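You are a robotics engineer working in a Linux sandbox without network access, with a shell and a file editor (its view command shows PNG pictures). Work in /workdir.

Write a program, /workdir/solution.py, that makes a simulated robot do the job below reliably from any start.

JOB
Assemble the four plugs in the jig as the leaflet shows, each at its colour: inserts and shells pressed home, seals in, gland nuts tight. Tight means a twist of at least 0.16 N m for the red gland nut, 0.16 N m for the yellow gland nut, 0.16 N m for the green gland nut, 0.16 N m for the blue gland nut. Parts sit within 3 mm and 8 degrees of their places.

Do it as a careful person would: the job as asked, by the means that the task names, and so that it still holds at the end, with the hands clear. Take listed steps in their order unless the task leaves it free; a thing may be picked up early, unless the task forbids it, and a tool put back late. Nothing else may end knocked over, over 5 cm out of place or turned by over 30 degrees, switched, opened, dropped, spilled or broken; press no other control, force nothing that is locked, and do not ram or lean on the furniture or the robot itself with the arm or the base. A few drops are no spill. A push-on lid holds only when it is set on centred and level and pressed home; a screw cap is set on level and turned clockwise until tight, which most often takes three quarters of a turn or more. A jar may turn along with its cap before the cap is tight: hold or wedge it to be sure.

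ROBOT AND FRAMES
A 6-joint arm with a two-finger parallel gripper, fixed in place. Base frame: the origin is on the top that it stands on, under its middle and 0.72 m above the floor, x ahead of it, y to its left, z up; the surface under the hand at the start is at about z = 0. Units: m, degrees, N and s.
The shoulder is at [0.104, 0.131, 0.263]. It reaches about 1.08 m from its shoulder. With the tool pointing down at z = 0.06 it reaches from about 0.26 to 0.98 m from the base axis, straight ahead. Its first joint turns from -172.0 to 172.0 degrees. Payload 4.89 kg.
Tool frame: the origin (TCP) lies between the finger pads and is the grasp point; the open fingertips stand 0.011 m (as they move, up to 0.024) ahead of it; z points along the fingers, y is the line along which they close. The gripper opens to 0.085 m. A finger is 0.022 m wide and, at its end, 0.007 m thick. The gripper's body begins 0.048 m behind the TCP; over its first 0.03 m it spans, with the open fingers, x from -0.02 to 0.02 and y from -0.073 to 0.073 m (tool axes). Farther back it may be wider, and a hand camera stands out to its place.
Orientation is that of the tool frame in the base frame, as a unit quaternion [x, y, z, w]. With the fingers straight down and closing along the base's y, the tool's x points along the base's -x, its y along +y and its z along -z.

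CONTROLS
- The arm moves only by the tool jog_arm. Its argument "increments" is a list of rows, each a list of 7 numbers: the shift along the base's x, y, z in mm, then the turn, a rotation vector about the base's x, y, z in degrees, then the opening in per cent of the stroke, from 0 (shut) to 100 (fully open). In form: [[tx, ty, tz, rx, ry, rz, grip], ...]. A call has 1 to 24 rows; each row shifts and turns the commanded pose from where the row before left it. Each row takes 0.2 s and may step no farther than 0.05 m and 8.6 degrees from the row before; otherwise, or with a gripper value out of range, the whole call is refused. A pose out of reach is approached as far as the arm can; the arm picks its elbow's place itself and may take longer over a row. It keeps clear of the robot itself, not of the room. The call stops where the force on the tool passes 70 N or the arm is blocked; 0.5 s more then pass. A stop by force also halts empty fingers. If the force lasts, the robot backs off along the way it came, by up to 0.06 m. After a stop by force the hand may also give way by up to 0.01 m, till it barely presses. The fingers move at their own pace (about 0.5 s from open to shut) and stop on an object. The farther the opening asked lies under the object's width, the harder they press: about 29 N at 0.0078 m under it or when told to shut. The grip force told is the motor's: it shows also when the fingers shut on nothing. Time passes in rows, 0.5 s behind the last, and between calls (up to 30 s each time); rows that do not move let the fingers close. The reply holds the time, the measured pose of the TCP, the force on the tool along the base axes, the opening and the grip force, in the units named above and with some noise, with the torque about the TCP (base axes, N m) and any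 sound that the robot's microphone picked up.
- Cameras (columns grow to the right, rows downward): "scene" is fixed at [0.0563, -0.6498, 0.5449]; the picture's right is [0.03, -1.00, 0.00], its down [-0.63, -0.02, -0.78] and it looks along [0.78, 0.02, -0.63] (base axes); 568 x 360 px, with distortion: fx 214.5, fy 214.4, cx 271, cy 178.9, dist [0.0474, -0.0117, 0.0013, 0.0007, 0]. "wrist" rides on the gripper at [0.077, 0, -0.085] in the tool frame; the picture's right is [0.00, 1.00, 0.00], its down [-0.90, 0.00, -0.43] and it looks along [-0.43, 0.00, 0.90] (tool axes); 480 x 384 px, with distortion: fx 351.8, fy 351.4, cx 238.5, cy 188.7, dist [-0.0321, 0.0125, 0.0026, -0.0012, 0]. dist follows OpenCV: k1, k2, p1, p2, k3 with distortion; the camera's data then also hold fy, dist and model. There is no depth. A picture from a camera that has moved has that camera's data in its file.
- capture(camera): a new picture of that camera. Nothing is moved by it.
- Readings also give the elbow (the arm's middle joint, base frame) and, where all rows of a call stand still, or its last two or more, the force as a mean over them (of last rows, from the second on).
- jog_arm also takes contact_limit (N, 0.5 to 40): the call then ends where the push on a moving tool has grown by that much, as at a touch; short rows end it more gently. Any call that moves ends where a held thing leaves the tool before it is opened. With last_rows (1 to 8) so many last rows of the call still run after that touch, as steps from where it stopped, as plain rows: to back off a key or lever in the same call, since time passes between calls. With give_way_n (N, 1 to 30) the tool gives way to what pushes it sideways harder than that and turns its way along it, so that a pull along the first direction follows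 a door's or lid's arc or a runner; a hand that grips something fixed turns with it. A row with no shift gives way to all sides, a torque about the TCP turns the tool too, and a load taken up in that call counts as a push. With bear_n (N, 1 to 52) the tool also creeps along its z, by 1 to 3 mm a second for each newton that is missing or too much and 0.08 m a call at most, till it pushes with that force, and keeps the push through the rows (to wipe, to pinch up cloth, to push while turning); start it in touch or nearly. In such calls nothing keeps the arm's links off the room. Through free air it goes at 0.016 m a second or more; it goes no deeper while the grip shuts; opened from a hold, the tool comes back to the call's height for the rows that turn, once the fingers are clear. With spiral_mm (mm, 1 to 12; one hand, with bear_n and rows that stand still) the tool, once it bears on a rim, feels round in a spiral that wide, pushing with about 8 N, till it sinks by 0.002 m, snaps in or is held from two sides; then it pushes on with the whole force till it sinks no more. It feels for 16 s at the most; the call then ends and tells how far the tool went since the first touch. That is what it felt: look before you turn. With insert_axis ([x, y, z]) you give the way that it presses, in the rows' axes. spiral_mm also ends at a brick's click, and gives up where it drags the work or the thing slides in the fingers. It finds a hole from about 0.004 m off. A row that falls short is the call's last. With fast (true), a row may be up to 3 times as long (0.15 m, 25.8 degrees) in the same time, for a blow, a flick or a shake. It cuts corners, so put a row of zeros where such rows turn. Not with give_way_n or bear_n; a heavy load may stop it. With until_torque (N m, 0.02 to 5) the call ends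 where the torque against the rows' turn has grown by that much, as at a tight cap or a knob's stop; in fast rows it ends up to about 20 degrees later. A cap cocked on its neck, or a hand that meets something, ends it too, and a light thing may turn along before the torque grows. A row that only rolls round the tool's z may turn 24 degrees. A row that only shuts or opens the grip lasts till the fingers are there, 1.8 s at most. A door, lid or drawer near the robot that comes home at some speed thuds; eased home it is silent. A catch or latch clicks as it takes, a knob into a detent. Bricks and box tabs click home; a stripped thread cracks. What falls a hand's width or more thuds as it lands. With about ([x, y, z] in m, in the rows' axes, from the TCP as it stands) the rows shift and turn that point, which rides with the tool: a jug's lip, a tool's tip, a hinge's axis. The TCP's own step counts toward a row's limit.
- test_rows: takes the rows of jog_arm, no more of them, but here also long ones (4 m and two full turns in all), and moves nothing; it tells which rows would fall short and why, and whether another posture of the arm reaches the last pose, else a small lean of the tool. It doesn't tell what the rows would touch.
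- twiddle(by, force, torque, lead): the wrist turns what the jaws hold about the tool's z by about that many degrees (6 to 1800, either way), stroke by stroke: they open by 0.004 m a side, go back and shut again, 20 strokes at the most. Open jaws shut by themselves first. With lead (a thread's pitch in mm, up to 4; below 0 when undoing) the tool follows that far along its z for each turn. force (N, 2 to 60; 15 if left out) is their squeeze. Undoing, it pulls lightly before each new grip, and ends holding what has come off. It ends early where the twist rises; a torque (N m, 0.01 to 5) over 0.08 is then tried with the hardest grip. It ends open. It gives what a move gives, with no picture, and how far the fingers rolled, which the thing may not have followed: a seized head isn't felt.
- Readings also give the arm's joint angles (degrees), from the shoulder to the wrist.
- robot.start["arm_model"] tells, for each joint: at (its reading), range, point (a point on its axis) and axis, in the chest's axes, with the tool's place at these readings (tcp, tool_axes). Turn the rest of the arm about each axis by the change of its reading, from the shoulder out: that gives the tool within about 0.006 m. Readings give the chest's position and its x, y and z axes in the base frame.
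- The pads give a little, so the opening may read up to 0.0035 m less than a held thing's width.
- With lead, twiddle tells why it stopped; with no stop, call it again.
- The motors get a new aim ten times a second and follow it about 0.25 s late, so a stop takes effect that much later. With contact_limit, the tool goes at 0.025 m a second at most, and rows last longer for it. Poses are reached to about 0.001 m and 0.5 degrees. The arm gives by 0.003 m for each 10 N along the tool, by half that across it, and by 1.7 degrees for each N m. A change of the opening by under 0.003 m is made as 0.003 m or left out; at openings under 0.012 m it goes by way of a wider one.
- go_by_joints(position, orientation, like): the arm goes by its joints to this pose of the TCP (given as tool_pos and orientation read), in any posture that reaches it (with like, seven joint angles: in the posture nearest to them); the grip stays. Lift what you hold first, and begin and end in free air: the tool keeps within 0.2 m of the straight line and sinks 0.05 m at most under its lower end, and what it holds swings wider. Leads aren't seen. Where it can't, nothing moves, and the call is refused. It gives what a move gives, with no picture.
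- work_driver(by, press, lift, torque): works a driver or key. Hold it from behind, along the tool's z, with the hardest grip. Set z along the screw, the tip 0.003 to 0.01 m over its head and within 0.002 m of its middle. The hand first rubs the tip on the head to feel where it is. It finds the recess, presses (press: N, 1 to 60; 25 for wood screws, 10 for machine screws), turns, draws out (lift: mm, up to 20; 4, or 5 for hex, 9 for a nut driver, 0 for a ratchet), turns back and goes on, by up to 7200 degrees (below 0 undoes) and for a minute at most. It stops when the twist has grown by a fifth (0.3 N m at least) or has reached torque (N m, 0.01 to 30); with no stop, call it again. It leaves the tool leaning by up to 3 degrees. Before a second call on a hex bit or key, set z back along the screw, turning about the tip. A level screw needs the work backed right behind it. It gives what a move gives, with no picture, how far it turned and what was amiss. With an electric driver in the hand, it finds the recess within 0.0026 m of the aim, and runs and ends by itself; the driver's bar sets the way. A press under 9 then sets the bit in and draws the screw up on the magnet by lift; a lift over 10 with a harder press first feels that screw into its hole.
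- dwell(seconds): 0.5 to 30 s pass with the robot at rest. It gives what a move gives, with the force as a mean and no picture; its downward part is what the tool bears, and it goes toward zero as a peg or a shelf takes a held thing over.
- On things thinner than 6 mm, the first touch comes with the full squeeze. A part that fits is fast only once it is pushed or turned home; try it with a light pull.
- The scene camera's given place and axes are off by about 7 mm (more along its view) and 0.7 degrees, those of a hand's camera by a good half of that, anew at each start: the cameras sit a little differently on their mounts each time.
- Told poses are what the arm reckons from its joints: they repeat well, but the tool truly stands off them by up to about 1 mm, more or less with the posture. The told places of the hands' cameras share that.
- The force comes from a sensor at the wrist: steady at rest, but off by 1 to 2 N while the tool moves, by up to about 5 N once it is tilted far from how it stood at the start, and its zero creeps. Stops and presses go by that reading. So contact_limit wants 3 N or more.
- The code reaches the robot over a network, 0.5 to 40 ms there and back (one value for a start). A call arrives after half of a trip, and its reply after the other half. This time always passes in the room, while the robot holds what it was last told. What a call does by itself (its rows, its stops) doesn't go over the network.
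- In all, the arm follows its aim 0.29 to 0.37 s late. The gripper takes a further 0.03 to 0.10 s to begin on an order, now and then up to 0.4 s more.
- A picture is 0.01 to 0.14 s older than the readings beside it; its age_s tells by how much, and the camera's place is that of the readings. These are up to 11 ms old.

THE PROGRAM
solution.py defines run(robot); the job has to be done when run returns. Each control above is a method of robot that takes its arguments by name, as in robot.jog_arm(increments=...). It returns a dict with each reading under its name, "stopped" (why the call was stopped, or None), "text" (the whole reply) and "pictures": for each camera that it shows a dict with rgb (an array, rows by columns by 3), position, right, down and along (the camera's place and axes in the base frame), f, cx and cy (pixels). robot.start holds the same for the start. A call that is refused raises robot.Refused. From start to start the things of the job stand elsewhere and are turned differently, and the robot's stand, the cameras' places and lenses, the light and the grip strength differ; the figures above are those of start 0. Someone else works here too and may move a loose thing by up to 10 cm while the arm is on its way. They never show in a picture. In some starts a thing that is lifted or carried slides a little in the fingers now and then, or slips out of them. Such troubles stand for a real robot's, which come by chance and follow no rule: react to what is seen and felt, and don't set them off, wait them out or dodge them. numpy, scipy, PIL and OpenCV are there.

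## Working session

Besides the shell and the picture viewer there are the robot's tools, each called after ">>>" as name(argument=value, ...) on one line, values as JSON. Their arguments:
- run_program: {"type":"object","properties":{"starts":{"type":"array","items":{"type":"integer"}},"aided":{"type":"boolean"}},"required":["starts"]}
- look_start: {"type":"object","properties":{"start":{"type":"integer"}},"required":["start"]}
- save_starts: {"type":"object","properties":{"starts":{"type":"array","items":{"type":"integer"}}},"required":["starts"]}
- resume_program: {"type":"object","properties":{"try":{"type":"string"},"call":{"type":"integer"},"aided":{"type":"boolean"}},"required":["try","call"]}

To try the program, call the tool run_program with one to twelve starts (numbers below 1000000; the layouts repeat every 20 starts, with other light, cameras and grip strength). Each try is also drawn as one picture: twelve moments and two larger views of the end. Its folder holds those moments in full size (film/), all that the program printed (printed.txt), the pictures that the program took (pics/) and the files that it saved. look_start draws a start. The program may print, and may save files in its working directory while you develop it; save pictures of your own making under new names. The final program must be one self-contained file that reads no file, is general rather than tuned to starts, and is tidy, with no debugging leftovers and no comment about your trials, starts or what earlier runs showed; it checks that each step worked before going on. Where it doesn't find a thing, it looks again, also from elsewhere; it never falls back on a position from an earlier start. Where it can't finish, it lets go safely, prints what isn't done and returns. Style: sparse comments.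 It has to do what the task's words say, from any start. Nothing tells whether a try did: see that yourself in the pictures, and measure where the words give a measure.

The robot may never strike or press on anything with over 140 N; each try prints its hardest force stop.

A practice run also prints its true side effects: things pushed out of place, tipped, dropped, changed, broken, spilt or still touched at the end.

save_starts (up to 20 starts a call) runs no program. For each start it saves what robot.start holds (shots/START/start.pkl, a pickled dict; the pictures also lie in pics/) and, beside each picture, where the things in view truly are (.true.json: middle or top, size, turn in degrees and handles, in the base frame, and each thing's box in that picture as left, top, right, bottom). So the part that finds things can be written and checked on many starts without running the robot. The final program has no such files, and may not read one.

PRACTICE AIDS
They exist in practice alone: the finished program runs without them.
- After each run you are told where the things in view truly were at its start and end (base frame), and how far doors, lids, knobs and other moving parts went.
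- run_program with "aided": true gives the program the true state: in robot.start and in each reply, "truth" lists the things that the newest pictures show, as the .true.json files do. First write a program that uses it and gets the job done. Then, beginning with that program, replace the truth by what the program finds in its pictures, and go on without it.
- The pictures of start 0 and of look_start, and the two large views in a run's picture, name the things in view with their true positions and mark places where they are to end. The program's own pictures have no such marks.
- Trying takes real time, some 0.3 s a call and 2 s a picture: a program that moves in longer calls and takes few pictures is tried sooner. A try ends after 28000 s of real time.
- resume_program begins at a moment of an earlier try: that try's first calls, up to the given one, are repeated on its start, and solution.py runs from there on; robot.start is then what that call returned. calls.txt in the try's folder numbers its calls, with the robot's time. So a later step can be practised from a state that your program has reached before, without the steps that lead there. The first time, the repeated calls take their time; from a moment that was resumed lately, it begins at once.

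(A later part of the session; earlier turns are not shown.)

```bash
cd /workdir && cat src/45_fit.py src/50_bench.py
```

```text
# ---------------------------------------------------------------- finding parts in pictures

def edge_pixels(shape, pose, view, solids=None):
    """The shape's visible edge points, their pixels and their normals in the picture."""
    points, directions = shape.edges(pose.to_local(view.camera.p), solids)
    pixels = view.project(pose.to_world(points))
    along = view.project(pose.to_world(points + directions)) - pixels
    keep = (sample(view.clear, pixels) > 0.99) & (np.linalg.norm(along, axis=1) > 0.3 * view.scale(pose.p))
    return points[keep], pixels[keep], unit(along[keep])[:, ::-1] * [1, -1]


def edge_profiles(view, pixels, normals, reach):
    """Offsets along the normals, and the contrast there."""
    offsets = np.arange(-np.ceil(2 * reach) - 1, np.ceil(2 * reach) + 2) / 2
    spots = pixels[:, None] + normals[:, None] * offsets[:, None]
    tones = sum(sample(view.tone, spots + normals[:, None, ::-1] * [side, -side]) for side in (-1, 0, 1)) / 3
    return offsets[1:-1], np.linalg.norm(tones[:, 2:] - tones[:, :-2], axis=-1)


def edge_support(shape, pose, views, solids=None):
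    """The share of the shape's edges that the pictures bear out."""
    found = []
    for view in views:
        offsets, contrast = edge_profiles(view, *edge_pixels(shape, pose, view, solids)[1:], 2.5)
        near = contrast[:, np.abs(offsets) <= 0.5].max(1, initial=0)
        found.append(ramp(near, 0.15, 0.7) * ramp(near / (contrast.max(1, initial=0) + 1e-6), 0.5, 0.9))
    return np.concatenate(found).sum() / (sum(map(len, found)) + 10)


def fit_edges(shape, pose, views, freedom, axes=None, reach=2.5, solids=None):
    """Moves the shape onto the pictures' edges. Freedom is how far it may shift (mm) and turn (degrees) in these axes."""
    axes = np.eye(3) if axes is None else axes
    start, x, freedom = pose, np.zeros(6), np.maximum(np.array(freedom, float), 1e-3)

    def moved(x):
        return Pose(from_rotvec(axes @ x[3:]) @ start.R, start.p + axes @ x[:3])

    for spread_mm in np.geomspace(reach, 0.2, 9):
        pose, nudged = moved(x), [moved(x + 0.1 * step) for step in np.eye(6)]
        normal_matrix, pull = np.diag(freedom ** -2), -x * freedom ** -2
        for view in views:
            width = max(spread_mm * view.scale(pose.p), 0.6)
            points, pixels, normals = edge_pixels(shape, pose, view, solids)
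            offsets, contrast = edge_profiles(view, pixels, normals, 2.5 * width + 0.5)
            left, middle, right = contrast[:, :-2], contrast[:, 1:-1], contrast[:, 2:]
            peak = (middle >= left) & (middle > right)
            where = offsets[1:-1] + 0.25 * (left - right) / np.where(peak, left - 2 * middle + right, -1e9)
            chance = peak * ramp(middle, 0.15, 1.5) * np.exp(-0.5 * (where / width) ** 2)
            errors = (chance * where).sum(1) / (chance.sum(1) + 1e-9)
            weights = chance.sum(1) / (chance.sum(1) + 0.25) / (3 * width) ** 2
            slopes = np.array([((view.project(other.to_world(points)) - pixels) * normals).sum(1) / 0.1 for other in nudged])
            normal_matrix += (slopes * weights) @ slopes.T
            pull += (slopes * weights) @ errors
        x = x + np.linalg.solve(normal_matrix, pull)
    return moved(x)


def slide(shape, colour, pose, views, shifts):
    """The pose after the shift at which the body's edges lie best on the rim of something of this colour."""
    score = 0
    for view in views:
        _, pixels, normals = edge_pixels(shape, pose, view, [shape.body])
        moves = (view.project(pose.p + shifts) - view.project(pose.p))[:, None]
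        step = normals * max(0.7, 0.6 * view.scale(pose.p))
        contrast = np.linalg.norm(sample(view.tone, pixels + moves + step) - sample(view.tone, pixels + moves - step), axis=-1)
        inward = unit(view.project(pose.to_world(shape.middle)) - pixels) * 1.5 * view.scale(pose.p)
        tinted = sample(view.shade(colour), pixels + moves + inward)
        score += (ramp(contrast, 0.2, 1.5) * (0.4 + tinted)).sum(1) / (len(pixels) + 10)
    return pose.shifted(shifts[np.argmax(score)])


class Blot:
    """The patch of one colour that a view shows round a point."""

    def __init__(self, view, colour, point, radius):
        self.view = view
        scale = view.scale(point)
        self.zoom = min(1.0, 28 / (radius * scale))
        half = int(1.3 * radius * scale * self.zoom) + 3
        self.corner = view.project(point) - half / self.zoom
        pixels = self.corner + grid(*2 * [np.arange(2 * half + 1)]).reshape(2 * half + 1, -1, 2)[..., ::-1] / self.zoom
        others = np.max([sample(view.shade(other), pixels) for other in COLOURS if other != colour], 0)
        clear = sample(view.clear, pixels) > 0.5
        mask = (sample(view.shade(colour), pixels) > 0.5) & clear
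        labels = ndimage.label(ndimage.binary_fill_holes(ndimage.binary_closing(mask, iterations=1)))[0]
        distance = np.linalg.norm(pixels - view.project(point), axis=-1) / (radius * scale)
        counts = np.bincount(labels[distance < 0.6], minlength=2)[1:]
        self.mask = np.isin(labels, 1 + np.flatnonzero(counts > 0.2 * counts.max())) & (distance < 1.3)
        self.counts = clear & ((others < 0.5) | self.mask)
        self.whole = clear[distance < 0.9].mean()
        self.centre = pixels[self.mask].mean(0) if self.mask.any() else view.project(point)

    def draw(self, pose, pieces, grow):
        drawn = np.zeros(self.mask.shape, np.uint8)
        for piece in pieces:
            outline = (self.view.project(pose.to_world(piece)) - self.corner) * self.zoom
            outline += grow * unit(outline - outline.mean(0))
            cv2.fillConvexPoly(drawn, cv2.convexHull((outline * 16).round().astype(np.int32)), 1, shift=4)
        return drawn > 0

    def overlap(self, shape, pose, with_metal=False):
        counts = self.counts
        if with_metal:
            counts = counts & ~self.draw(pose, shape.pieces[len(shape.body.pieces):], 0.5)
        drawn = self.draw(pose, shape.body.pieces, -0.5)
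        return (drawn & self.mask & counts).sum() / max(((drawn | self.mask) & counts).sum(), 1)


def crossing(views, pixels, near):
    """The point where the pixels' rays meet."""
    matrix, vector = 0.003 * np.eye(3), 0.003 * near
    for view, pixel in zip(views, pixels):
        ray = view.rays(pixel)
        across = np.eye(3) - np.outer(ray, ray)
        matrix, vector = matrix + across, vector + across @ view.camera.p
    return np.linalg.solve(matrix, vector)


def sightings(views, colours, cells):
    """For each colour, the cells on which the views agree that something of that colour stands there."""
    seen, votes = np.zeros(cells.shape[:-1]), {colour: np.zeros(cells.shape[:-1]) for colour in colours}
    for view in views:
        pixels = view.project(cells)
        weight = sample(view.clear, pixels) * ramp(np.linalg.norm(cells - view.camera.p, axis=-1), 750, 450)
        seen += weight
        for colour in colours:
            votes[colour] += weight * sample(view.shade(colour), pixels)
    found = {}
    for colour in colours:
        blur = 0.8 if colour == "black" else 1.8
        share = ndimage.gaussian_filter(votes[colour] / np.maximum(seen, 1.3), (0, blur, blur))
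        peaks = (share == ndimage.maximum_filter(share, (5, 5 * blur + 1, 5 * blur + 1))) & (share > 0.3)
        found[colour] = cells[peaks][np.argsort(-share[peaks])]
    return found


def best_views(views, point, radius, count=4):
    """Near views that show the point whole, from different sides."""
    rim = point + radius * np.r_[np.eye(3), -np.eye(3)]
    left = [view for view in views if view.at(view.clear, rim).mean() > 0.6]
    chosen = []
    while left and len(chosen) < count:
        def cost(view):
            sight = view.camera.p - point
            alike = max((unit(sight) @ unit(other.camera.p - point) for other in chosen), default=0)
            return np.linalg.norm(sight) * (2 - view.at(view.clear, rim).min() + ramp(alike, 0.85, 1))
        chosen.append(min(left, key=cost))
        left.remove(chosen[-1])
    return chosen


SURE, LIKELY = 0.8, 0.66
TILTS = np.array([rot_z(heading) @ rot_y(tilt) for tilt in (0, 49, 78, 106, 142, 180) for heading in np.arange(0, 360 if tilt % 180 else 1, 24)])


def rest_gap(shape, pose):
    """How far a pose is from resting on the bench, the block or the jig."""
    low = pose.to_world(shape.hull)[:, 2].min()
    if shape is INSERT and -1 < low < 25 and slant(pose.axis) < 60:
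        return 0.0
    return max(min(abs(low), abs(low - 25)) - 1.5, 0.0)


def blots_of(colour, point, radius, views):
    for _ in range(3):
        blots = [Blot(view, colour, point, max(radius, 12)) for view in views]
        whole = [blot for blot in blots if blot.whole > 0.97 and blot.mask.any()] or blots
        point = crossing([blot.view for blot in whole], [blot.centre for blot in whole], point)
    return point, blots


def likeness(shape, colour, pose, views):
    """How well the pictures show this part in this pose, up to 1."""
    blots = [Blot(view, colour, pose.to_world(shape.middle), max(shape.radius, 12)) for view in views]
    overlaps = [blot.overlap(shape, pose, with_metal=True) for blot in blots]
    return 0.25 * (np.mean(overlaps) + max(overlaps)) + 0.5 * edge_support(shape, pose, views)


def polish(shape, pose, views, tilt):
    pose = fit_edges(shape, pose, views, [4, 4, 4, tilt, tilt, 0], pose.R, 1.5, [shape.body])
    return fit_edges(shape, settle_spin(shape, pose, views), views, [3, 3, 3, 5, 5, 10 * (shape is INSERT)], pose.R, 1.2)


def recognise(shape, colour, point, views, upright_only=False):
    """The pose in which the shape best explains what is seen near a point, and how well (up to 1)."""
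    views = best_views(views, point, shape.radius)
    if len(views) < 2:
        return 0.0, None

    def merit(pose):
        return likeness(shape, colour, pose, views) - 0.02 * min(rest_gap(shape, pose), 8) + 0.015 * (slant(pose.axis) < 12)

    def judged(pose):
        # A nut has the same outline both ways round.
        twins = [polish(shape, Pose(pose.R @ rot_y(180), pose.p), views, 4)] if shape is NUT else []
        return max(((merit(option), option) for option in [pose] + twins), key=first)

    span = np.arange(-8, 8.1, 1.0)
    standing = Pose(np.eye(3), [*point[:2], shape.half_height])
    results = [judged(polish(shape, slide(shape, colour, standing, views, grid(span, span, [0, 5] if shape is INSERT else [0])), views, 4))]
    if results[0][0] > SURE or upright_only:
        return results[0]
    point, blots = blots_of(colour, point, shape.radius, views)

    def overlap(pose):
        return np.mean([blot.overlap(shape, pose) for blot in blots])

    guesses = [Pose(R, point - R @ shape.middle) for R in TILTS]
    scores = np.array([overlap(pose) - 0.005 * min(rest_gap(shape, pose), 8) for pose in guesses])
    tried = []
    for i in np.argsort(-scores):
        if scores[i] < max(0.45, scores.max() - 0.15) or len(tried) == 5 or max(results, key=first)[0] > SURE:
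            break
        if all(guesses[i].axis @ axis < 0.85 for axis in tried):
            tried.append(guesses[i].axis)
            results.append(judged(polish(shape, climb(overlap, guesses[i], shape.middle, tilting=i > 0), views, 15 if i else 4)))
    return max(results, key=first)


def climb(score, pose, pivot, tilting):
    best = score(pose)
    for size in (2.0, 1.0, 1.0):
        for step in np.r_[np.eye(5), -np.eye(5)] * size:
            if tilting or not step[3:].any():
                R = pose.R @ from_rotvec(4 * np.append(step[3:], 0))
                other = Pose(R, pose.p + (pose.R - R) @ pivot + step[:3])
                value = score(other)
                if value > best:
                    best, pose = value, other
    return pose


def settle_spin(shape, pose, views):
    """Turns an insert about its axis till its pins and terminals match."""
    if shape is not INSERT:
        return pose
    options = [Pose(pose.R @ rot_z(spin), pose.p) for spin in np.arange(0, 180, 7.5)]
    return max(options, key=lambda option: edge_support(INSERT, option, views, INSERT.solids[1:]))


# ---------------------------------------------------------------- what stands on the bench

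class Bench:
    """A height map laid along the jig; y runs from the jig towards the leaflet and the wall."""
    HALF, COARSE, FINE = np.array([760.0, 560.0]), 5.0, 1.25
    LEVELS = np.r_[np.arange(0, 91, 3), 100, 115, 130, 160, 190, 220, 250, 280]
    UNKNOWN, FRONT, WALL = 110.0, -325.0, 415.0
    # The shelf on the wall: its front edge, and the free height under it and its brackets by y.
    SHELF_EDGE, UNDER_SHELF = 193.0, ((245, 395), (605, 425))

    def __init__(self, jig):
        self.jig = jig
        self.frame = Pose(jig.R, jig.p * [1, 1, 0])
        self.local = level_grid((0, 0), self.HALF, self.COARSE, 0)
        self.cells = self.frame.to_world(self.local)
        self.carved = np.full(self.cells.shape[:2], self.UNKNOWN)
        self.parts, self.block = [], None
        self.leaflet, self.leaflet_half = self.frame @ Pose(np.eye(3), [0, 145, 0]), LEAFLET_HALF + 160
        self.fields = {}

    def changed(self):
        self.fields = {}

    def carved_by(self, views, heights, white_from):
        """Whatever lies on a ray that ends on bare bench is free air. Glare counts as bench up to the y where white things may stand."""
        heights = heights.copy()
        for view, (glare, limit) in itertools.product(views, ((0, np.inf), (1, white_from))):
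            bare = cv2.erode(((view.shade("bench") + glare * view.shade("glare")) * view.clear > 0.5).astype(np.float32), np.ones((3, 3)))
            for z in (0, 12, 25, 40, 60, 80):
                todo = (heights > z) & (self.local[..., 1] < limit)
                heights[todo] = np.where(view.at(bare, self.cells[todo] + z * UP) > 0.5, z, heights[todo])
        return heights

    def carve(self, views):
        self.carved = self.carved_by(views, self.carved, 270)
        self.changed()

    def match(self, solid, ignored, yaws, outside):
        """Where a footprint fits best: solid within, free round it. Outside tells how far points lie beyond it."""
        around = level_grid((0, 0), (250, 120), self.COARSE, 0)
        guesses = []
        for yaw in yaws:
            beyond = outside(*(around @ rot_z(yaw)).transpose(2, 0, 1)[:2])
            inner, ring = (cv2.filter2D(np.where(ignored, 0.6, image), -1, where / where.sum())
                           for image, where in ((solid, beyond < 0), (~solid, (beyond > 0) & (beyond < 15))))
            score = inner ** 3 * ring * (np.abs(self.local[..., :2]) < (480, 280)).all(-1)
            guesses.append((score.max(), Pose(self.frame.R @ rot_z(yaw), self.cells[np.unravel_index(score.argmax(), score.shape)])))
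        return max(guesses, key=first)

    def find_furnishings(self, views):
        """Places the leaflet by its foot, and the slotted block."""
        heights = self.carved_by(views, np.full(self.carved.shape, self.UNKNOWN), 150)
        x, y = np.moveaxis(self.local[..., :2], -1, 0)
        score, foot = self.match(heights > 0, (y < 100) | (y > 320) | (np.abs(x) > 400), np.arange(-12, 12.1, 0.5),
                                 lambda x, y: np.where(y > 25, 99, np.maximum(np.abs(x) - LEAFLET_HALF, -y)))
        if score > 0.6:
            self.leaflet, self.leaflet_half = foot, LEAFLET_HALF
        ignored = self.covered(self.boxes()[:1], 0) | (from_base(self.cells) < 70)
        score, pose = self.match(heights > BLOCK_HEIGHT + 1, ignored, np.arange(0, 90, 3.0), lambda x, y: np.maximum(np.abs(x), np.abs(y)) - BLOCK_HALF)
        views = best_views(views, pose.p, 70, 6)
        if score > 0.45 and views:
            self.block = fit_edges(BLOCK, pose.shifted(BLOCK_HEIGHT / 2 * UP), views, [6, 6, 0.2, 0, 0, 5], reach=4)
        self.changed()

    def behind_leaflet(self, points, margin):
        x, y = np.moveaxis(self.leaflet.to_local(points)[..., :2], -1, 0)
        return np.where(np.abs(x) < self.leaflet_half + margin, np.maximum(y + margin, 0), 0)

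    def boxes(self):
        return [(self.jig, JIG_HALF, JIG_HEIGHT)] + ([(self.block, (BLOCK_HALF, BLOCK_HALF), BLOCK_HEIGHT)] if self.block else [])

    def covered(self, boxes, margin):
        return np.any([(np.abs(pose.to_local(self.cells)[..., :2]) < np.add(half, margin)).all(-1) for pose, half, _ in boxes], 0)

    def in_the_open(self, points):
        """Which points lie on the bench, the jig or the block, rather than on the leaflet or the robot."""
        low = ndimage.uniform_filter(((self.carved < 25) | self.covered(self.boxes(), 0)).astype(np.float32), 13)
        is_low = ndimage.map_coordinates(low, (self.to_index(points) * self.FINE / self.COARSE).T, order=0) > 0.3
        return is_low & (self.behind_leaflet(points, 0) < 3) & (from_base(points) > 20)

    def is_wedged(self, part):
        """Whether an insert's pins clamp the wall between one of the block's slots and its edge."""
        if part.shape is not INSERT or not self.block or slant(part.pose.axis) > 12 or part.centre[2] > BLOCK_HEIGHT + 9:
            return False
        beyond = np.abs(self.block.to_local(part.pose.to_world([[-PIN_X, 0, 0], [PIN_X, 0, 0]]))[:, :2]).max(1) - BLOCK_HALF
        return beyond.min() < -11 and beyond.max() > -4

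    def placed_parts(self):
        return [part for part in self.parts if part.pose is not None]

    def round_about(self, part):
        return np.linalg.norm((self.cells - part.centre)[..., :2], axis=-1) < part.shape.radius + 20

    def strange_things(self, leaflet_margin):
        """Heights of everything but the jig, the block and the parts."""
        heights, y = self.carved.copy(), self.local[..., 1]
        heights[ndimage.binary_opening(heights == self.UNKNOWN, np.ones((20, 20))) & (y > 150)] = LEAFLET_HEIGHT
        heights[self.covered(self.boxes(), 20) | (self.behind_leaflet(self.cells, 25) > 0) | (y < self.FRONT)] = 0
        for part in self.placed_parts():
            heights[self.round_about(part)] = 0
        heights = np.maximum(heights, np.minimum(LEAFLET_SLOPE * self.behind_leaflet(self.cells, leaflet_margin), LEAFLET_HEIGHT))
        heights[y > self.WALL] = 999
        return heights

    def to_index(self, points):
        return (self.frame.to_local(points)[..., :2] + self.HALF) / self.FINE

    def heights(self, without):
        size = (2 * self.HALF / self.FINE).astype(int) + 1
        # For a part that has proved hard to get at, the hand may go closer to the leaflet.
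        heights = self.strange_things(np.interp(without.tries if without else 0, (1, 3), (10, 2)))
        heights = cv2.resize(heights.astype(np.float32), tuple(size[::-1]), interpolation=cv2.INTER_NEAREST)
        patches = [(pose.to_world(grid([-half[0], half[0]], [-half[1], half[1]], [0])), top) for pose, half, top in self.boxes()]
        for part in self.placed_parts():
            if part is not without:
                patches += [(points, points[:, 2].max()) for points in part.solids()]
        for points, top in patches:
            corners = self.to_index(points)[:, ::-1]
            low = np.clip(corners.min(0).astype(int), 0, size[::-1] - 1)
            window = heights[low[1]:max(int(corners[:, 1].max()) + 2, 0), low[0]:max(int(corners[:, 0].max()) + 2, 0)]
            if window.size:
                stamp = np.zeros(window.shape, np.float32)
                cv2.fillConvexPoly(stamp, cv2.convexHull(((corners - low) * 16).round().astype(np.int32)), float(top), shift=4)
                np.maximum(window, stamp, out=window)
        return heights

    def from_things(self, points, without):
        """Level distance from each point to the nearest thing that reaches up to it."""
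        if without not in self.fields:
            heights = self.heights(without)
            self.fields = {**dict(list(self.fields.items())[-1:]), without: np.array([
                (4 * self.FINE * cv2.distanceTransform((heights <= level).astype(np.uint8), cv2.DIST_L2, 5).clip(0, 50)).astype(np.uint8)
                for level in self.LEVELS])}
        field = self.fields[without]
        i, j = np.moveaxis(np.clip(self.to_index(points).round().astype(int), 0, np.array(field.shape[1:]) - 1), -1, 0)
        level = np.searchsorted(self.LEVELS, points[..., 2] - 1.5, "right") - 1
        return np.where(level < 0, -1.0, field[level, i, j] / 4 - self.FINE / 2)

    def clearance(self, points, without=None):
        return np.minimum(self.from_things(points, without), from_base(points) - 1)

    def work_spot(self, without):
        """A free and handy place in front of the jig."""
        spots = self.frame.to_world(grid(np.arange(-200, 201, 20), np.arange(-240, -90, 20), [0]))
        around = np.concatenate([RADIALS * radius + height * UP for radius, height in ((0, 2), (50, 2), (100, 20), (160, 50))])
        free = np.minimum(self.clearance(spots[:, None] + around, without), 30).mean(1)
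        free += np.minimum(self.clearance(spots + 2 * UP, without), 50)
        free -= 30 * ramp(Posture(TOOL_DOWN, spots).heading, -88, -103) + np.abs(np.linalg.norm((spots - SHOULDER)[:, :2], axis=1) - 520) / 60
        for earlier in without.rests[:-1]:
            free -= 12 * ramp(np.linalg.norm((spots - earlier.p)[:, :2], axis=1), 120, 0)
        return spots[np.argmax(free)]

    def room(self, R, p, points, without=None):
        """For tool poses, the least clearance of these tool points and of the arm; negative out of reach."""
        posture = Posture(R, p)
        hand = self.clearance(points @ np.swapaxes(R, -1, -2) + p[..., None, :], without).min(-1)
        links = posture.links()
        arm_clear = (self.from_things(links[..., 5:, :] - 58 * UP, without) > 55).all(-1)
        y, z = self.frame.to_local(links)[..., 1] + 60, links[..., 2] + 60
        from_shelf = np.maximum(self.SHELF_EDGE - y, np.interp(y, *self.UNDER_SHELF) - z).min(-1)
        return np.where(posture.in_reach & arm_clear, np.minimum(hand, from_shelf), -9.0)
```

```bash
cd /workdir && cat src/60_arm.py src/70_stock.py src/75_grasp.py
```

```text
# ---------------------------------------------------------------- moving and looking

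class Arm:
    """Keeps track of the commanded pose, which the rows of jog_arm build on."""

    def __init__(self, robot):
        self.robot = robot
        self.reply = robot.start
        self.aim, self.aim_known = self.pose, False
        self.asked_gap = self.gap
        self.snaps = self.popped = 0
        self.told_mount = self.mount = self.pose.inverse() @ told_camera(robot.start["pictures"]["wrist"])
        self.bench_tint = None

    @property
    def pose(self):
        return Pose(Rotation.from_quat(self.reply["orientation"]).as_matrix(), 1000 * np.array(self.reply["tool_pos"]))

    @property
    def gap(self):
        return 1000 * self.reply["opening"]

    @property
    def load(self):
        """The force on the tool, and the torque about the vertical."""
        return np.r_[self.reply["force"], self.reply["wrist_torque"][2]]

    @property
    def roll(self):
        return Posture(self.aim.R, self.aim.p).roll

    def note(self, reply):
        """Keeps a reply, and count of the push fits heard to snap in and of those that have popped out."""
        self.reply = reply
        for sound in re.findall("snap|pop", "".join(re.findall("heard:.*", reply["text"]))):
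            self.snaps += sound == "snap"
            self.popped = max(self.popped + (1 if sound == "pop" else -1), 0)

    def rows(self, poses):
        grip = float(np.clip(100 * self.asked_gap / FULL_GAP, 0, 100))
        return [[*(b.p - a.p).tolist(), *to_rotvec(b.R @ a.R.T).tolist(), grip] for a, b in zip([self.aim] + poses, poses)]

    def follow(self, poses, **options):
        """Runs through the poses; tells whether the call ran to its end."""
        for begin in range(0, len(poses), 24):
            chunk = poses[begin:begin + 24]
            self.note(self.robot.jog_arm(increments=self.rows(chunk), **options))
            start, self.aim = self.aim, chunk[-1]
            if self.reply["stopped"] and "contact_limit" in options:
                way = unit(self.aim.p - start.p)
                self.aim, self.aim_known = Pose(self.aim.R, start.p + way * (way @ (self.pose.p - start.p))), False
                return False
            if self.reply["stopped"] or "fall short" in self.reply["text"]:
                self.aim, self.aim_known = self.pose, False
                return False
        return True

    def line(self, goal, step=45.0, **options):
        return self.follow(straight(self.aim, goal, step), **options)

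    def lift(self, by, step=45.0, **options):
        return self.line(self.aim.shifted(by * UP), step, **options)

    def steer(self, point, goal):
        """Moves by what a point of the tool measurably lacks to its goal; the joints' play is not chased."""
        lack = goal - self.pose.to_world(point)
        lack[:2] = unit(lack[:2]) * max(np.linalg.norm(lack[:2]) - 0.4, 0)
        if np.linalg.norm(lack) > 0.15:
            self.line(self.aim.shifted(lack), 10, contact_limit=5)

    def set_gap(self, gap):
        self.asked_gap = gap
        self.follow([self.aim] * 2)

    def anchor(self):
        """Makes the commanded pose exactly known again; the hand has to be in free air."""
        if self.aim_known and np.linalg.norm(self.aim.p - self.pose.p) < 1.3 and np.linalg.norm(to_rotvec(self.aim.R @ self.pose.R.T)) < 0.8:
            return
        try:
            self.note(self.robot.go_by_joints(position=(self.aim.p / 1000).tolist(), like=list(self.reply["joint angles"]),
                                              orientation=Rotation.from_matrix(self.aim.R).as_quat().tolist()))
            self.aim_known = True
        except self.robot.Refused:
            self.aim = self.pose

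    def can_follow(self, poses):
        spread = [poses[i] for i in np.unique(np.linspace(len(poses) - 1, 0, min(len(poses), 24)).round().astype(int))]
        try:
            return "would fall short" not in self.robot.test_rows(increments=self.rows(spread))
        except self.robot.Refused:
            return True

    def picture(self, mask_fingers=True):
        picture = self.robot.capture(camera="wrist")["pictures"]["wrist"]
        tool = Pose(told_camera(picture).R @ self.told_mount.R.T, self.pose.p)
        view = View(picture, tool @ self.mount, self.bench_tint)
        view.tool = tool
        fingers = finger_outline(self.gap) if mask_fingers else []
        return view.without([tool.to_world(np.concatenate(piece)) for finger in fingers for piece in zip(finger, finger[1:])])


def stack(poses):
    return np.array([pose.R for pose in poses]), np.array([pose.p for pose in poses])


class Pilot:
    """Finds free ways over the bench and places to look from."""

    def __init__(self, arm, bench):
        self.arm, self.bench = arm, bench
        self.held, self.in_hand = None, None

    def outline(self, gap):
        points = hand_points(gap)
        return np.r_[points, self.in_hand.to_world(self.held.shape.hull[::4])] if self.held else points

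    def ways(self, a, b):
        """Ways between two poses: direct, over the top, and round by the front of the bench, if need be wide of the leaflet."""
        frame = self.bench.frame
        routes = [[]]
        for front, wide in ((np.inf, 0), (90, 0), (90, 40), (-60, 0), (-60, 40)):
            for height in (85, 100, 115, 130, 145, 170, 210, 250, 295):
                sides = []
                for end in (a, b):
                    x, y, z = frame.to_local(end.p)
                    x += wide * np.sign(x) * (y > 130)
                    sides.append([Pose(end.R, frame.to_world(p)) for p in ((x, y, max(z, min(height, 145))), (x, min(y, front), max(z, height)))])
                if front == np.inf and height < 200:
                    routes += [sides[0][1:], sides[1][1:]]
                routes.append(sides[0] + sides[1][::-1])
        for route in routes:
            stops = [a] + route + [b]
            legs = [swing(s, t) for s, t in zip(stops, stops[1:]) if np.abs(s.p - t.p).max() + np.abs(s.R - t.R).max() > 1e-6]
            if all(legs):
                yield sum(legs, [])

    def way_to(self, goal, gap):
        points = self.outline(gap)
        start = self.arm.aim
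        ends = self.bench.room(*stack([start, goal]), points)
        tight, refusals = [], 0
        for way in self.ways(start, goal):
            if not way:
                return [goal]
            R, p = stack([pose for s, t in zip([start] + way, way) for pose in straight(s, t, 16, 4)])
            travelled = [np.linalg.norm((p - end.p)[:, :2], axis=1) + 2 * np.linalg.norm(to_rotvec(R @ end.R.T), axis=1) for end in (start, goal)]
            room = self.bench.room(R, p - np.minimum(np.min(travelled, 0) / 5, 12)[:, None] * UP, points)
            allowed = np.min([end - 1.5 + 0.1 * t for end, t in zip(ends, travelled)], 0)
            if (room >= np.minimum(allowed, 15)).all():
                if self.arm.can_follow(way):
                    return way
                refusals += 1
                if refusals == 3:
                    return None
            elif (room >= np.minimum(allowed, 5)).all():
                tight.append(way)
        return next((way for way in tight[:3] if self.arm.can_follow(way)), None)

    def go(self, goal, gap=None):
        """Travels to the goal; tells whether there was a way."""
        arm = self.arm
        way = self.way_to(goal, arm.gap if gap is None else max(gap, arm.gap))
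        if way is None:
            return False
        if gap is not None:
            arm.asked_gap = gap
        if not arm.follow(way + [goal]):
            raise Trouble("the arm was stopped on its way: " + str(arm.reply["stopped"]))
        arm.anchor()
        return True

    def look(self, target, distance, slant_wanted=22.0, azimuth=None, unlike=()):
        """A picture of a point from the handiest free place, or None."""
        arm = self.arm
        options = grid(np.arange(0, 360, 15), [8, 22, 32, 42, 52, 62], [1, 1.25, 1.6])
        azimuths, slants, farther = options.T
        sight = arm.mount.R @ unit(np.array([0, -0.1, 1]))
        R = rot_z(azimuths) @ rot_y(np.degrees(np.arctan2(-sight[0], sight[2])) - slants) @ TOOL_DOWN
        rays = R @ sight
        p = target - rays * (distance * farther)[:, None] - R @ arm.mount.p
        cost = np.abs(slants - slant_wanted) / 10 + 6 * (farther - 1) + effort(arm.aim, R, p) / 2 + 2 * Posture(R, p).strain
        if azimuth is not None:
            cost += np.abs(wrap(azimuths - azimuth)) / 8
        for view in unlike:
            cost += 10 * ramp(np.degrees(np.arccos(np.clip(rays @ unit(target - view.camera.p), -1, 1))), 42, 10)
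        cost[self.bench.room(R, p - 10 * UP, self.outline(FULL_GAP)) < 15] = np.inf
        cost[~Posture(R, p).in_reach] = np.inf
        for best in np.argsort(cost)[:6]:
            if np.isfinite(cost[best]) and self.go(Pose(R[best], p[best]), FULL_GAP):
                view = arm.picture()
                self.bench.carve([view])
                return view
        return None


def effort(start, R, p):
    """Roughly the seconds that the arm takes from a pose to others."""
    roll = np.abs(Posture(R, p).roll - Posture(start.R, start.p).roll)
    lean = np.degrees(np.arccos(np.clip(R[..., 2] @ start.axis, -1, 1)))
    return np.maximum(np.hypot(roll, lean) / 42, np.linalg.norm(p - start.p, axis=-1) / 240)


# ---------------------------------------------------------------- keeping track of the parts

class Stock:
    """Finds the loose parts, and finds them again when they are no longer where they were."""
    NEAR_SPOTS = ((-170, -90), (-370, -70), (-370, 190), (-170, 210), (170, 190), (370, 170), (370, -70), (170, -130))
    FAR_SPOTS = ((0, -230), (-280, -220), (-500, 40), (-330, 320), (-270, 60), (0, 110), (270, 40), (330, 320), (520, 100), (330, -220))

    def __init__(self, pilot):
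        self.pilot, self.bench = pilot, pilot.bench
        self.parts = [Part(shape, "black" if shape is SEAL else colour) for shape in (INSERT, SHELL, SEAL, NUT) for colour in COLOURS]
        self.bench.parts = self.parts
        self.unfound = set()

    def missing(self):
        return [part for part in self.parts if part.pose is None]

    def put(self, part, pose):
        part.pose = pose
        self.bench.changed()

    def masked(self, views, keep=None):
        hulls = [part.hull() for part in self.bench.placed_parts() if part is not keep]
        return [view.without(hulls, 1) for view in views]

    def survey(self, spots, views):
        for x, y in spots:
            target = self.bench.frame.to_world([x, y, 0]) - SHOULDER * [1, 1, 0]
            target = target * max(1, 300 / np.linalg.norm(target)) + SHOULDER * [1, 1, 0]
            view = self.pilot.look(target, 380, unlike=views[-1:])
            if view:
                views.append(view)

    def take(self, views=()):
        """Looks over the bench for the parts that have no place."""
        views = list(views)
        self.survey(self.NEAR_SPOTS, views)
        self.bench.find_furnishings(views)
        self.forget_gone(views)
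        for spots in ((), self.FAR_SPOTS):
            if self.missing():
                self.survey(spots, views)
                for colour, spot in self.identify(views)[:8]:
                    if any(part.colour == colour for part in self.missing()) and self.is_free(spot):
                        close = []
                        for slant_wanted in (22, 42, 32):
                            close += filter(None, [self.pilot.look(spot, 220, slant_wanted, unlike=close)])
                        self.identify(close, spot)
        self.unfound = set(self.missing())

    def is_free(self, point):
        return all(np.linalg.norm(part.centre - point) > 0.5 * part.shape.radius + 6 for part in self.bench.placed_parts())

    def identify(self, views, near=None):
        """Gives poses to the missing parts that the views show; returns the spots that stay unexplained."""
        centre, half = ((0, 30), (600, 380)) if near is None else (self.bench.frame.to_local(near), (48, 48))
        cells = self.bench.frame.to_world(np.array([level_grid(centre, half, 4, z) for z in (9, 21, 35, 47)]))
        spots = []
        for colour, points in sightings(views, {part.colour for part in self.missing()}, cells).items():
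            spots += [(colour, point) for point in points[self.bench.in_the_open(points)][:30]]
        doubtful = []
        for upright_only in (True, False):
            others, options, doubtful = self.masked(views), [], []
            for colour, spot in spots:
                for shape in {part.shape for part in self.missing() if part.colour == colour} if self.is_free(spot) else ():
                    options.append((*recognise(shape, colour, spot, others, upright_only), shape, colour, spot))
            for quality, pose, shape, colour, spot in sorted(options, key=first, reverse=True):
                wanted = [part for part in self.missing() if (part.shape, part.colour) == (shape, colour)]
                if wanted and quality > (0.72 if upright_only or near is None else LIKELY) and self.is_free(pose.p):
                    self.put(wanted[0], pose)
                elif wanted and not any(other is spot for _, other in doubtful):
                    doubtful.append((colour, spot))
        return doubtful

    def is_gone(self, part, views):
        """Whether the views show something else where the part should be."""
        spots = part.pose.to_world(np.r_[RADIALS[::3], 0.5 * RADIALS[::3]] * 0.8 * part.shape.width / 2 + part.shape.middle)
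        shares = [view.at(view.shade(part.colour), spots).mean() for view in views if view.at(view.clear, spots).min() > 0.99]
        return len(shares) >= 2 and max(shares) < 0.25

    def forget_gone(self, views, keep=None):
        for part in self.bench.placed_parts():
            if part.station is None and part is not keep and self.is_gone(part, self.masked(views, part)):
                self.put(part, None)

    def has_moved(self, part, view):
        return likeness(part.shape, part.colour, part.pose, self.masked([view], part)) < 0.45

    def locate(self, part):
        """Takes close looks at a part till its pose is sure."""
        views, quality = [], 0
        for slant_wanted in (22, 35, 45, 30):
            views += filter(None, [self.pilot.look(part.centre, 190, slant_wanted, unlike=views)])
            if len(views) < 2:
                continue
            quality, pose = recognise(part.shape, part.colour, part.centre, self.masked(views, part))
            if quality > SURE - 0.03 * len(views) + 0.03 or self.is_gone(part, views):
                break
        if quality < LIKELY:
            self.put(part, None)
            raise Trouble(f"the {part} is not where it was")
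        self.put(part, pose)
        self.forget_gone(views, part)


# ---------------------------------------------------------------- choosing grasps

# Where the pads take a part: (height on its axis, width there, offset across the pad, depth behind the fingertip, cost).
HOLDS = {
    INSERT: [(7.5, 31, 0, 4.2, 0), (8, 31, 7, 3, 0.6), (8, 31, -7, 3, 0.6), (-0.6, 37, 0, 6, 0.8), (-0.6, 37, 5, 4.5, 1.1), (-0.6, 37, -5, 4.5, 1.1)],
    SHELL: [(-7, 37.4, 0, 6, 0), (-2, 37.4, 0, 6, 0.2)],
    SEAL: [(4.5, 13, 0, 3, 0), (0, 13, 0, 4, 0.1), (1, 13, 6, 3.5, 0.4), (1, 13, -6, 3.5, 0.4), (5, 13, 7.5, 2.5, 1), (5, 13, -7.5, 2.5, 1)],
    NUT: [(0, 27.8, 0, 6, 0), (2, 27.8, 0, 4, 0.2), (-3, 27.8, 0, 3.5, 0.3), (0, 27.8, 6, 5, 0.5), (0, 27.8, -6, 5, 0.5)]}
# The tilts at which a part may be set down, and those at which it then comes to rest.
RESTING_TILTS = {INSERT: {48: 48, 142: 142}, SHELL: {0: 0, 18: 0, 122: 122}, SEAL: {0: 0, 90: 90}, NUT: {0: 0, 20: 0, 90: 90, 110: 90}}
HOME_HEIGHT = {INSERT: 3.0, SHELL: 26.5, SEAL: 49.5, NUT: 50.7}
# How far above its home a part may be let go.
RISES = {INSERT: (1, 5, 9), SHELL: (0,), SEAL: (0, 3), NUT: (6.3,)}
FINGER_PLAY = 6.0
REGRASP_COST = 6.0


class Grasps:
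    """Tool poses in a part's frame, closing across its axis."""

    def __init__(self, shape, pose):
        up = pose.R[2]
        self.phase = bearing(up) if slant(up) > 20 else 0.0
        spin, lean, index = grid(self.phase + np.arange(0, 360, 15), np.r_[-170:181:10, -15, 15], range(len(HOLDS[shape]))).T
        height, width, across, depth, cost = np.array(HOLDS[shape], float)[index.astype(int)].T
        R = rot_z(spin) @ rot_y(lean) @ TOOL_DOWN
        contact = np.c_[across, 0 * across, fingertip(width) - depth]
        p = height[:, None] * UP - (R @ contact[..., None])[..., 0]
        keep = np.ones(len(R), bool)
        if shape is INSERT:
            corners = (grid([-11, 11], [0], [0, -30]) + fingertip(31) * UP) @ R.transpose(0, 2, 1) + p[:, None]
            keep = (width > 31) | (corners[..., 2].min(1) > 2.4)
        self.R, self.p, self.width, self.contact = R[keep], p[keep], width[keep], contact[keep]
        self.plain = ((lean == 0) & (index == 0))[keep]
        self.cost = cost[keep] + 0.3 * ~self.plain


class Planner:
    """Plans how a part gets to its station, by way of rests on the bench where one grasp will not do."""

    def __init__(self, bench, part, station):
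        self.bench, self.part = bench, part
        shape = part.shape
        self.grasps = grasps = Grasps(shape, part.pose)
        homes = list(itertools.product(range(0, 360, 180 if shape is INSERT else 15), RISES[shape]))
        self.places = [station @ Pose(rot_z(spin), (HOME_HEIGHT[shape] + rise) * UP) for spin, rise in homes]
        self.values = np.array([0.1 * (rise - RISES[shape][0]) for _, rise in homes])
        self.homes = len(homes)
        self.pick_costs = self.costs([part.pose], grasps.R, grasps.p, grasps.width)[0] + grasps.cost
        usable = grasps.plain | (shape is INSERT)
        self.put_costs = np.full((self.homes, len(usable)), np.inf)
        self.put_costs[:, usable] = self.costs(self.places, grasps.R[usable], grasps.p[usable], grasps.width[usable])
        if self.totals().min() > REGRASP_COST:
            self.add_rests()

    def costs(self, places, R, p, widths):
        """How awkward each grasp is at each place; infinite where the hand does not fit."""
        place_R, place_p = stack(places)
        tool_R, tool_p = place_R[:, None] @ R, p @ place_R.transpose(0, 2, 1) + place_p[:, None]
        tilt, incline = slant(-tool_R[..., 2]), np.abs(90 - slant(tool_R[..., 1]))
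        costs = np.full(tilt.shape, np.inf)
        for width in np.unique(widths):
            chosen = np.argwhere((tilt < 72) & (incline < 26) & (widths == width))
            for i, j in (batch.T for batch in np.array_split(chosen, len(chosen) // 1500 + 1) if len(batch)):
                room = self.bench.room(tool_R[i, j], tool_p[i, j], hand_points(width + FINGER_PLAY), self.part)
                posture = Posture(tool_R[i, j], tool_p[i, j])
                cost = 2.5 * ramp(room, 7, 1) + (tilt[i, j] / 38) ** 2 + incline[i, j] / 10 + 2 * posture.strain + ramp(np.abs(posture.roll), 155, 170)
                costs[i, j] = np.where(room > 1, cost, np.inf)
        return costs

    def totals(self):
        return self.pick_costs + (self.put_costs + self.values[:, None]).min(0)

    def add_rests(self):
        if len(self.places) > self.homes:
            return
        shape, grasps, spot = self.part.shape, self.grasps, self.bench.work_spot(self.part)
        rests, extras, settled, index = [], [], [], {}
        for tilt, final in RESTING_TILTS[shape].items():
            rolls = [90, 270] if shape is INSERT else np.arange(0, 360 if tilt else 1, 30) - grasps.phase
            for heading, roll, drop in itertools.product(range(0, 360, 30), rolls, (0,) if tilt else (0, 2, 4)):
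                R = rot_z(heading) @ rot_y(tilt) @ rot_z(roll)
                settled.append(index.setdefault((final, heading, roll) if final else 0, len(rests)))
                rests.append(Pose(R, spot + (drop - (shape.hull @ R.T)[:, 2].min()) * UP))
                extras.append(0.6 * drop + 0.05 * abs(tilt - final) + 3 * sum(R[:, 2] @ earlier.axis > 0.98 for earlier in self.part.rests))
        costs = self.costs(rests, grasps.R, grasps.p, grasps.width)
        onward = finish = (self.put_costs + self.values[:, None]).min(0)
        for _ in range(3):
            values = REGRASP_COST + np.array(extras) + (costs + grasps.cost + onward).min(1)[settled]
            onward = np.minimum(finish, (costs + values[:, None]).min(0))
        self.places += rests
        self.values, self.put_costs = np.r_[self.values, values], np.r_[self.put_costs, costs]

    def picks(self, hand):
        """Grasps in the order of merit, each unlike those before it: (tool pose, width, contact point)."""
        grasps = self.grasps
        R, p = self.part.pose.R @ grasps.R, self.part.pose.to_world(grasps.p)
        fresh = np.ones(len(R), bool)
        for failed in self.part.failed_grasps:
            fresh &= (np.abs(R[:, :, 1] @ failed.R[:, 1]) < 0.98) | (R[:, :, 2] @ failed.axis < 0.9) | (np.linalg.norm(p - failed.p, axis=1) > 12)
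        for attempt in range(14):
            if attempt == 6 or not np.isfinite(self.totals()[fresh]).any():
                self.add_rests()
            totals = np.where(fresh, self.totals() + effort(hand, R, p) / 12, np.inf)
            best = totals.argmin()
            if np.isfinite(totals[best]):
                fresh &= (R * R[best]).sum((1, 2)) < 1 + 2 * np.cos(np.radians(24))
                yield Pose(R[best], p[best]), grasps.width[best], grasps.contact[best]

    def puts(self, hand, in_hand, width):
        """Places for the part as it now sits in the hand, best first: (pose, whether it is the station)."""
        grasp = in_hand.inverse()
        tried = set()
        for _ in range(2):
            costs = self.costs(self.places, grasp.R[None], grasp.p[None], np.array([width]))[:, 0] + self.values
            costs += effort(hand, *stack([place @ grasp for place in self.places])) / 8
            if self.part.shape is not INSERT and slant(-grasp.axis) > 6:
                costs[:self.homes] = np.inf
            for best in [i for i in np.argsort(costs) if i not in tried and np.isfinite(costs[i])][:6]:
                tried.add(best)
                yield self.places[best], best < self.homes
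            self.add_rests()
```

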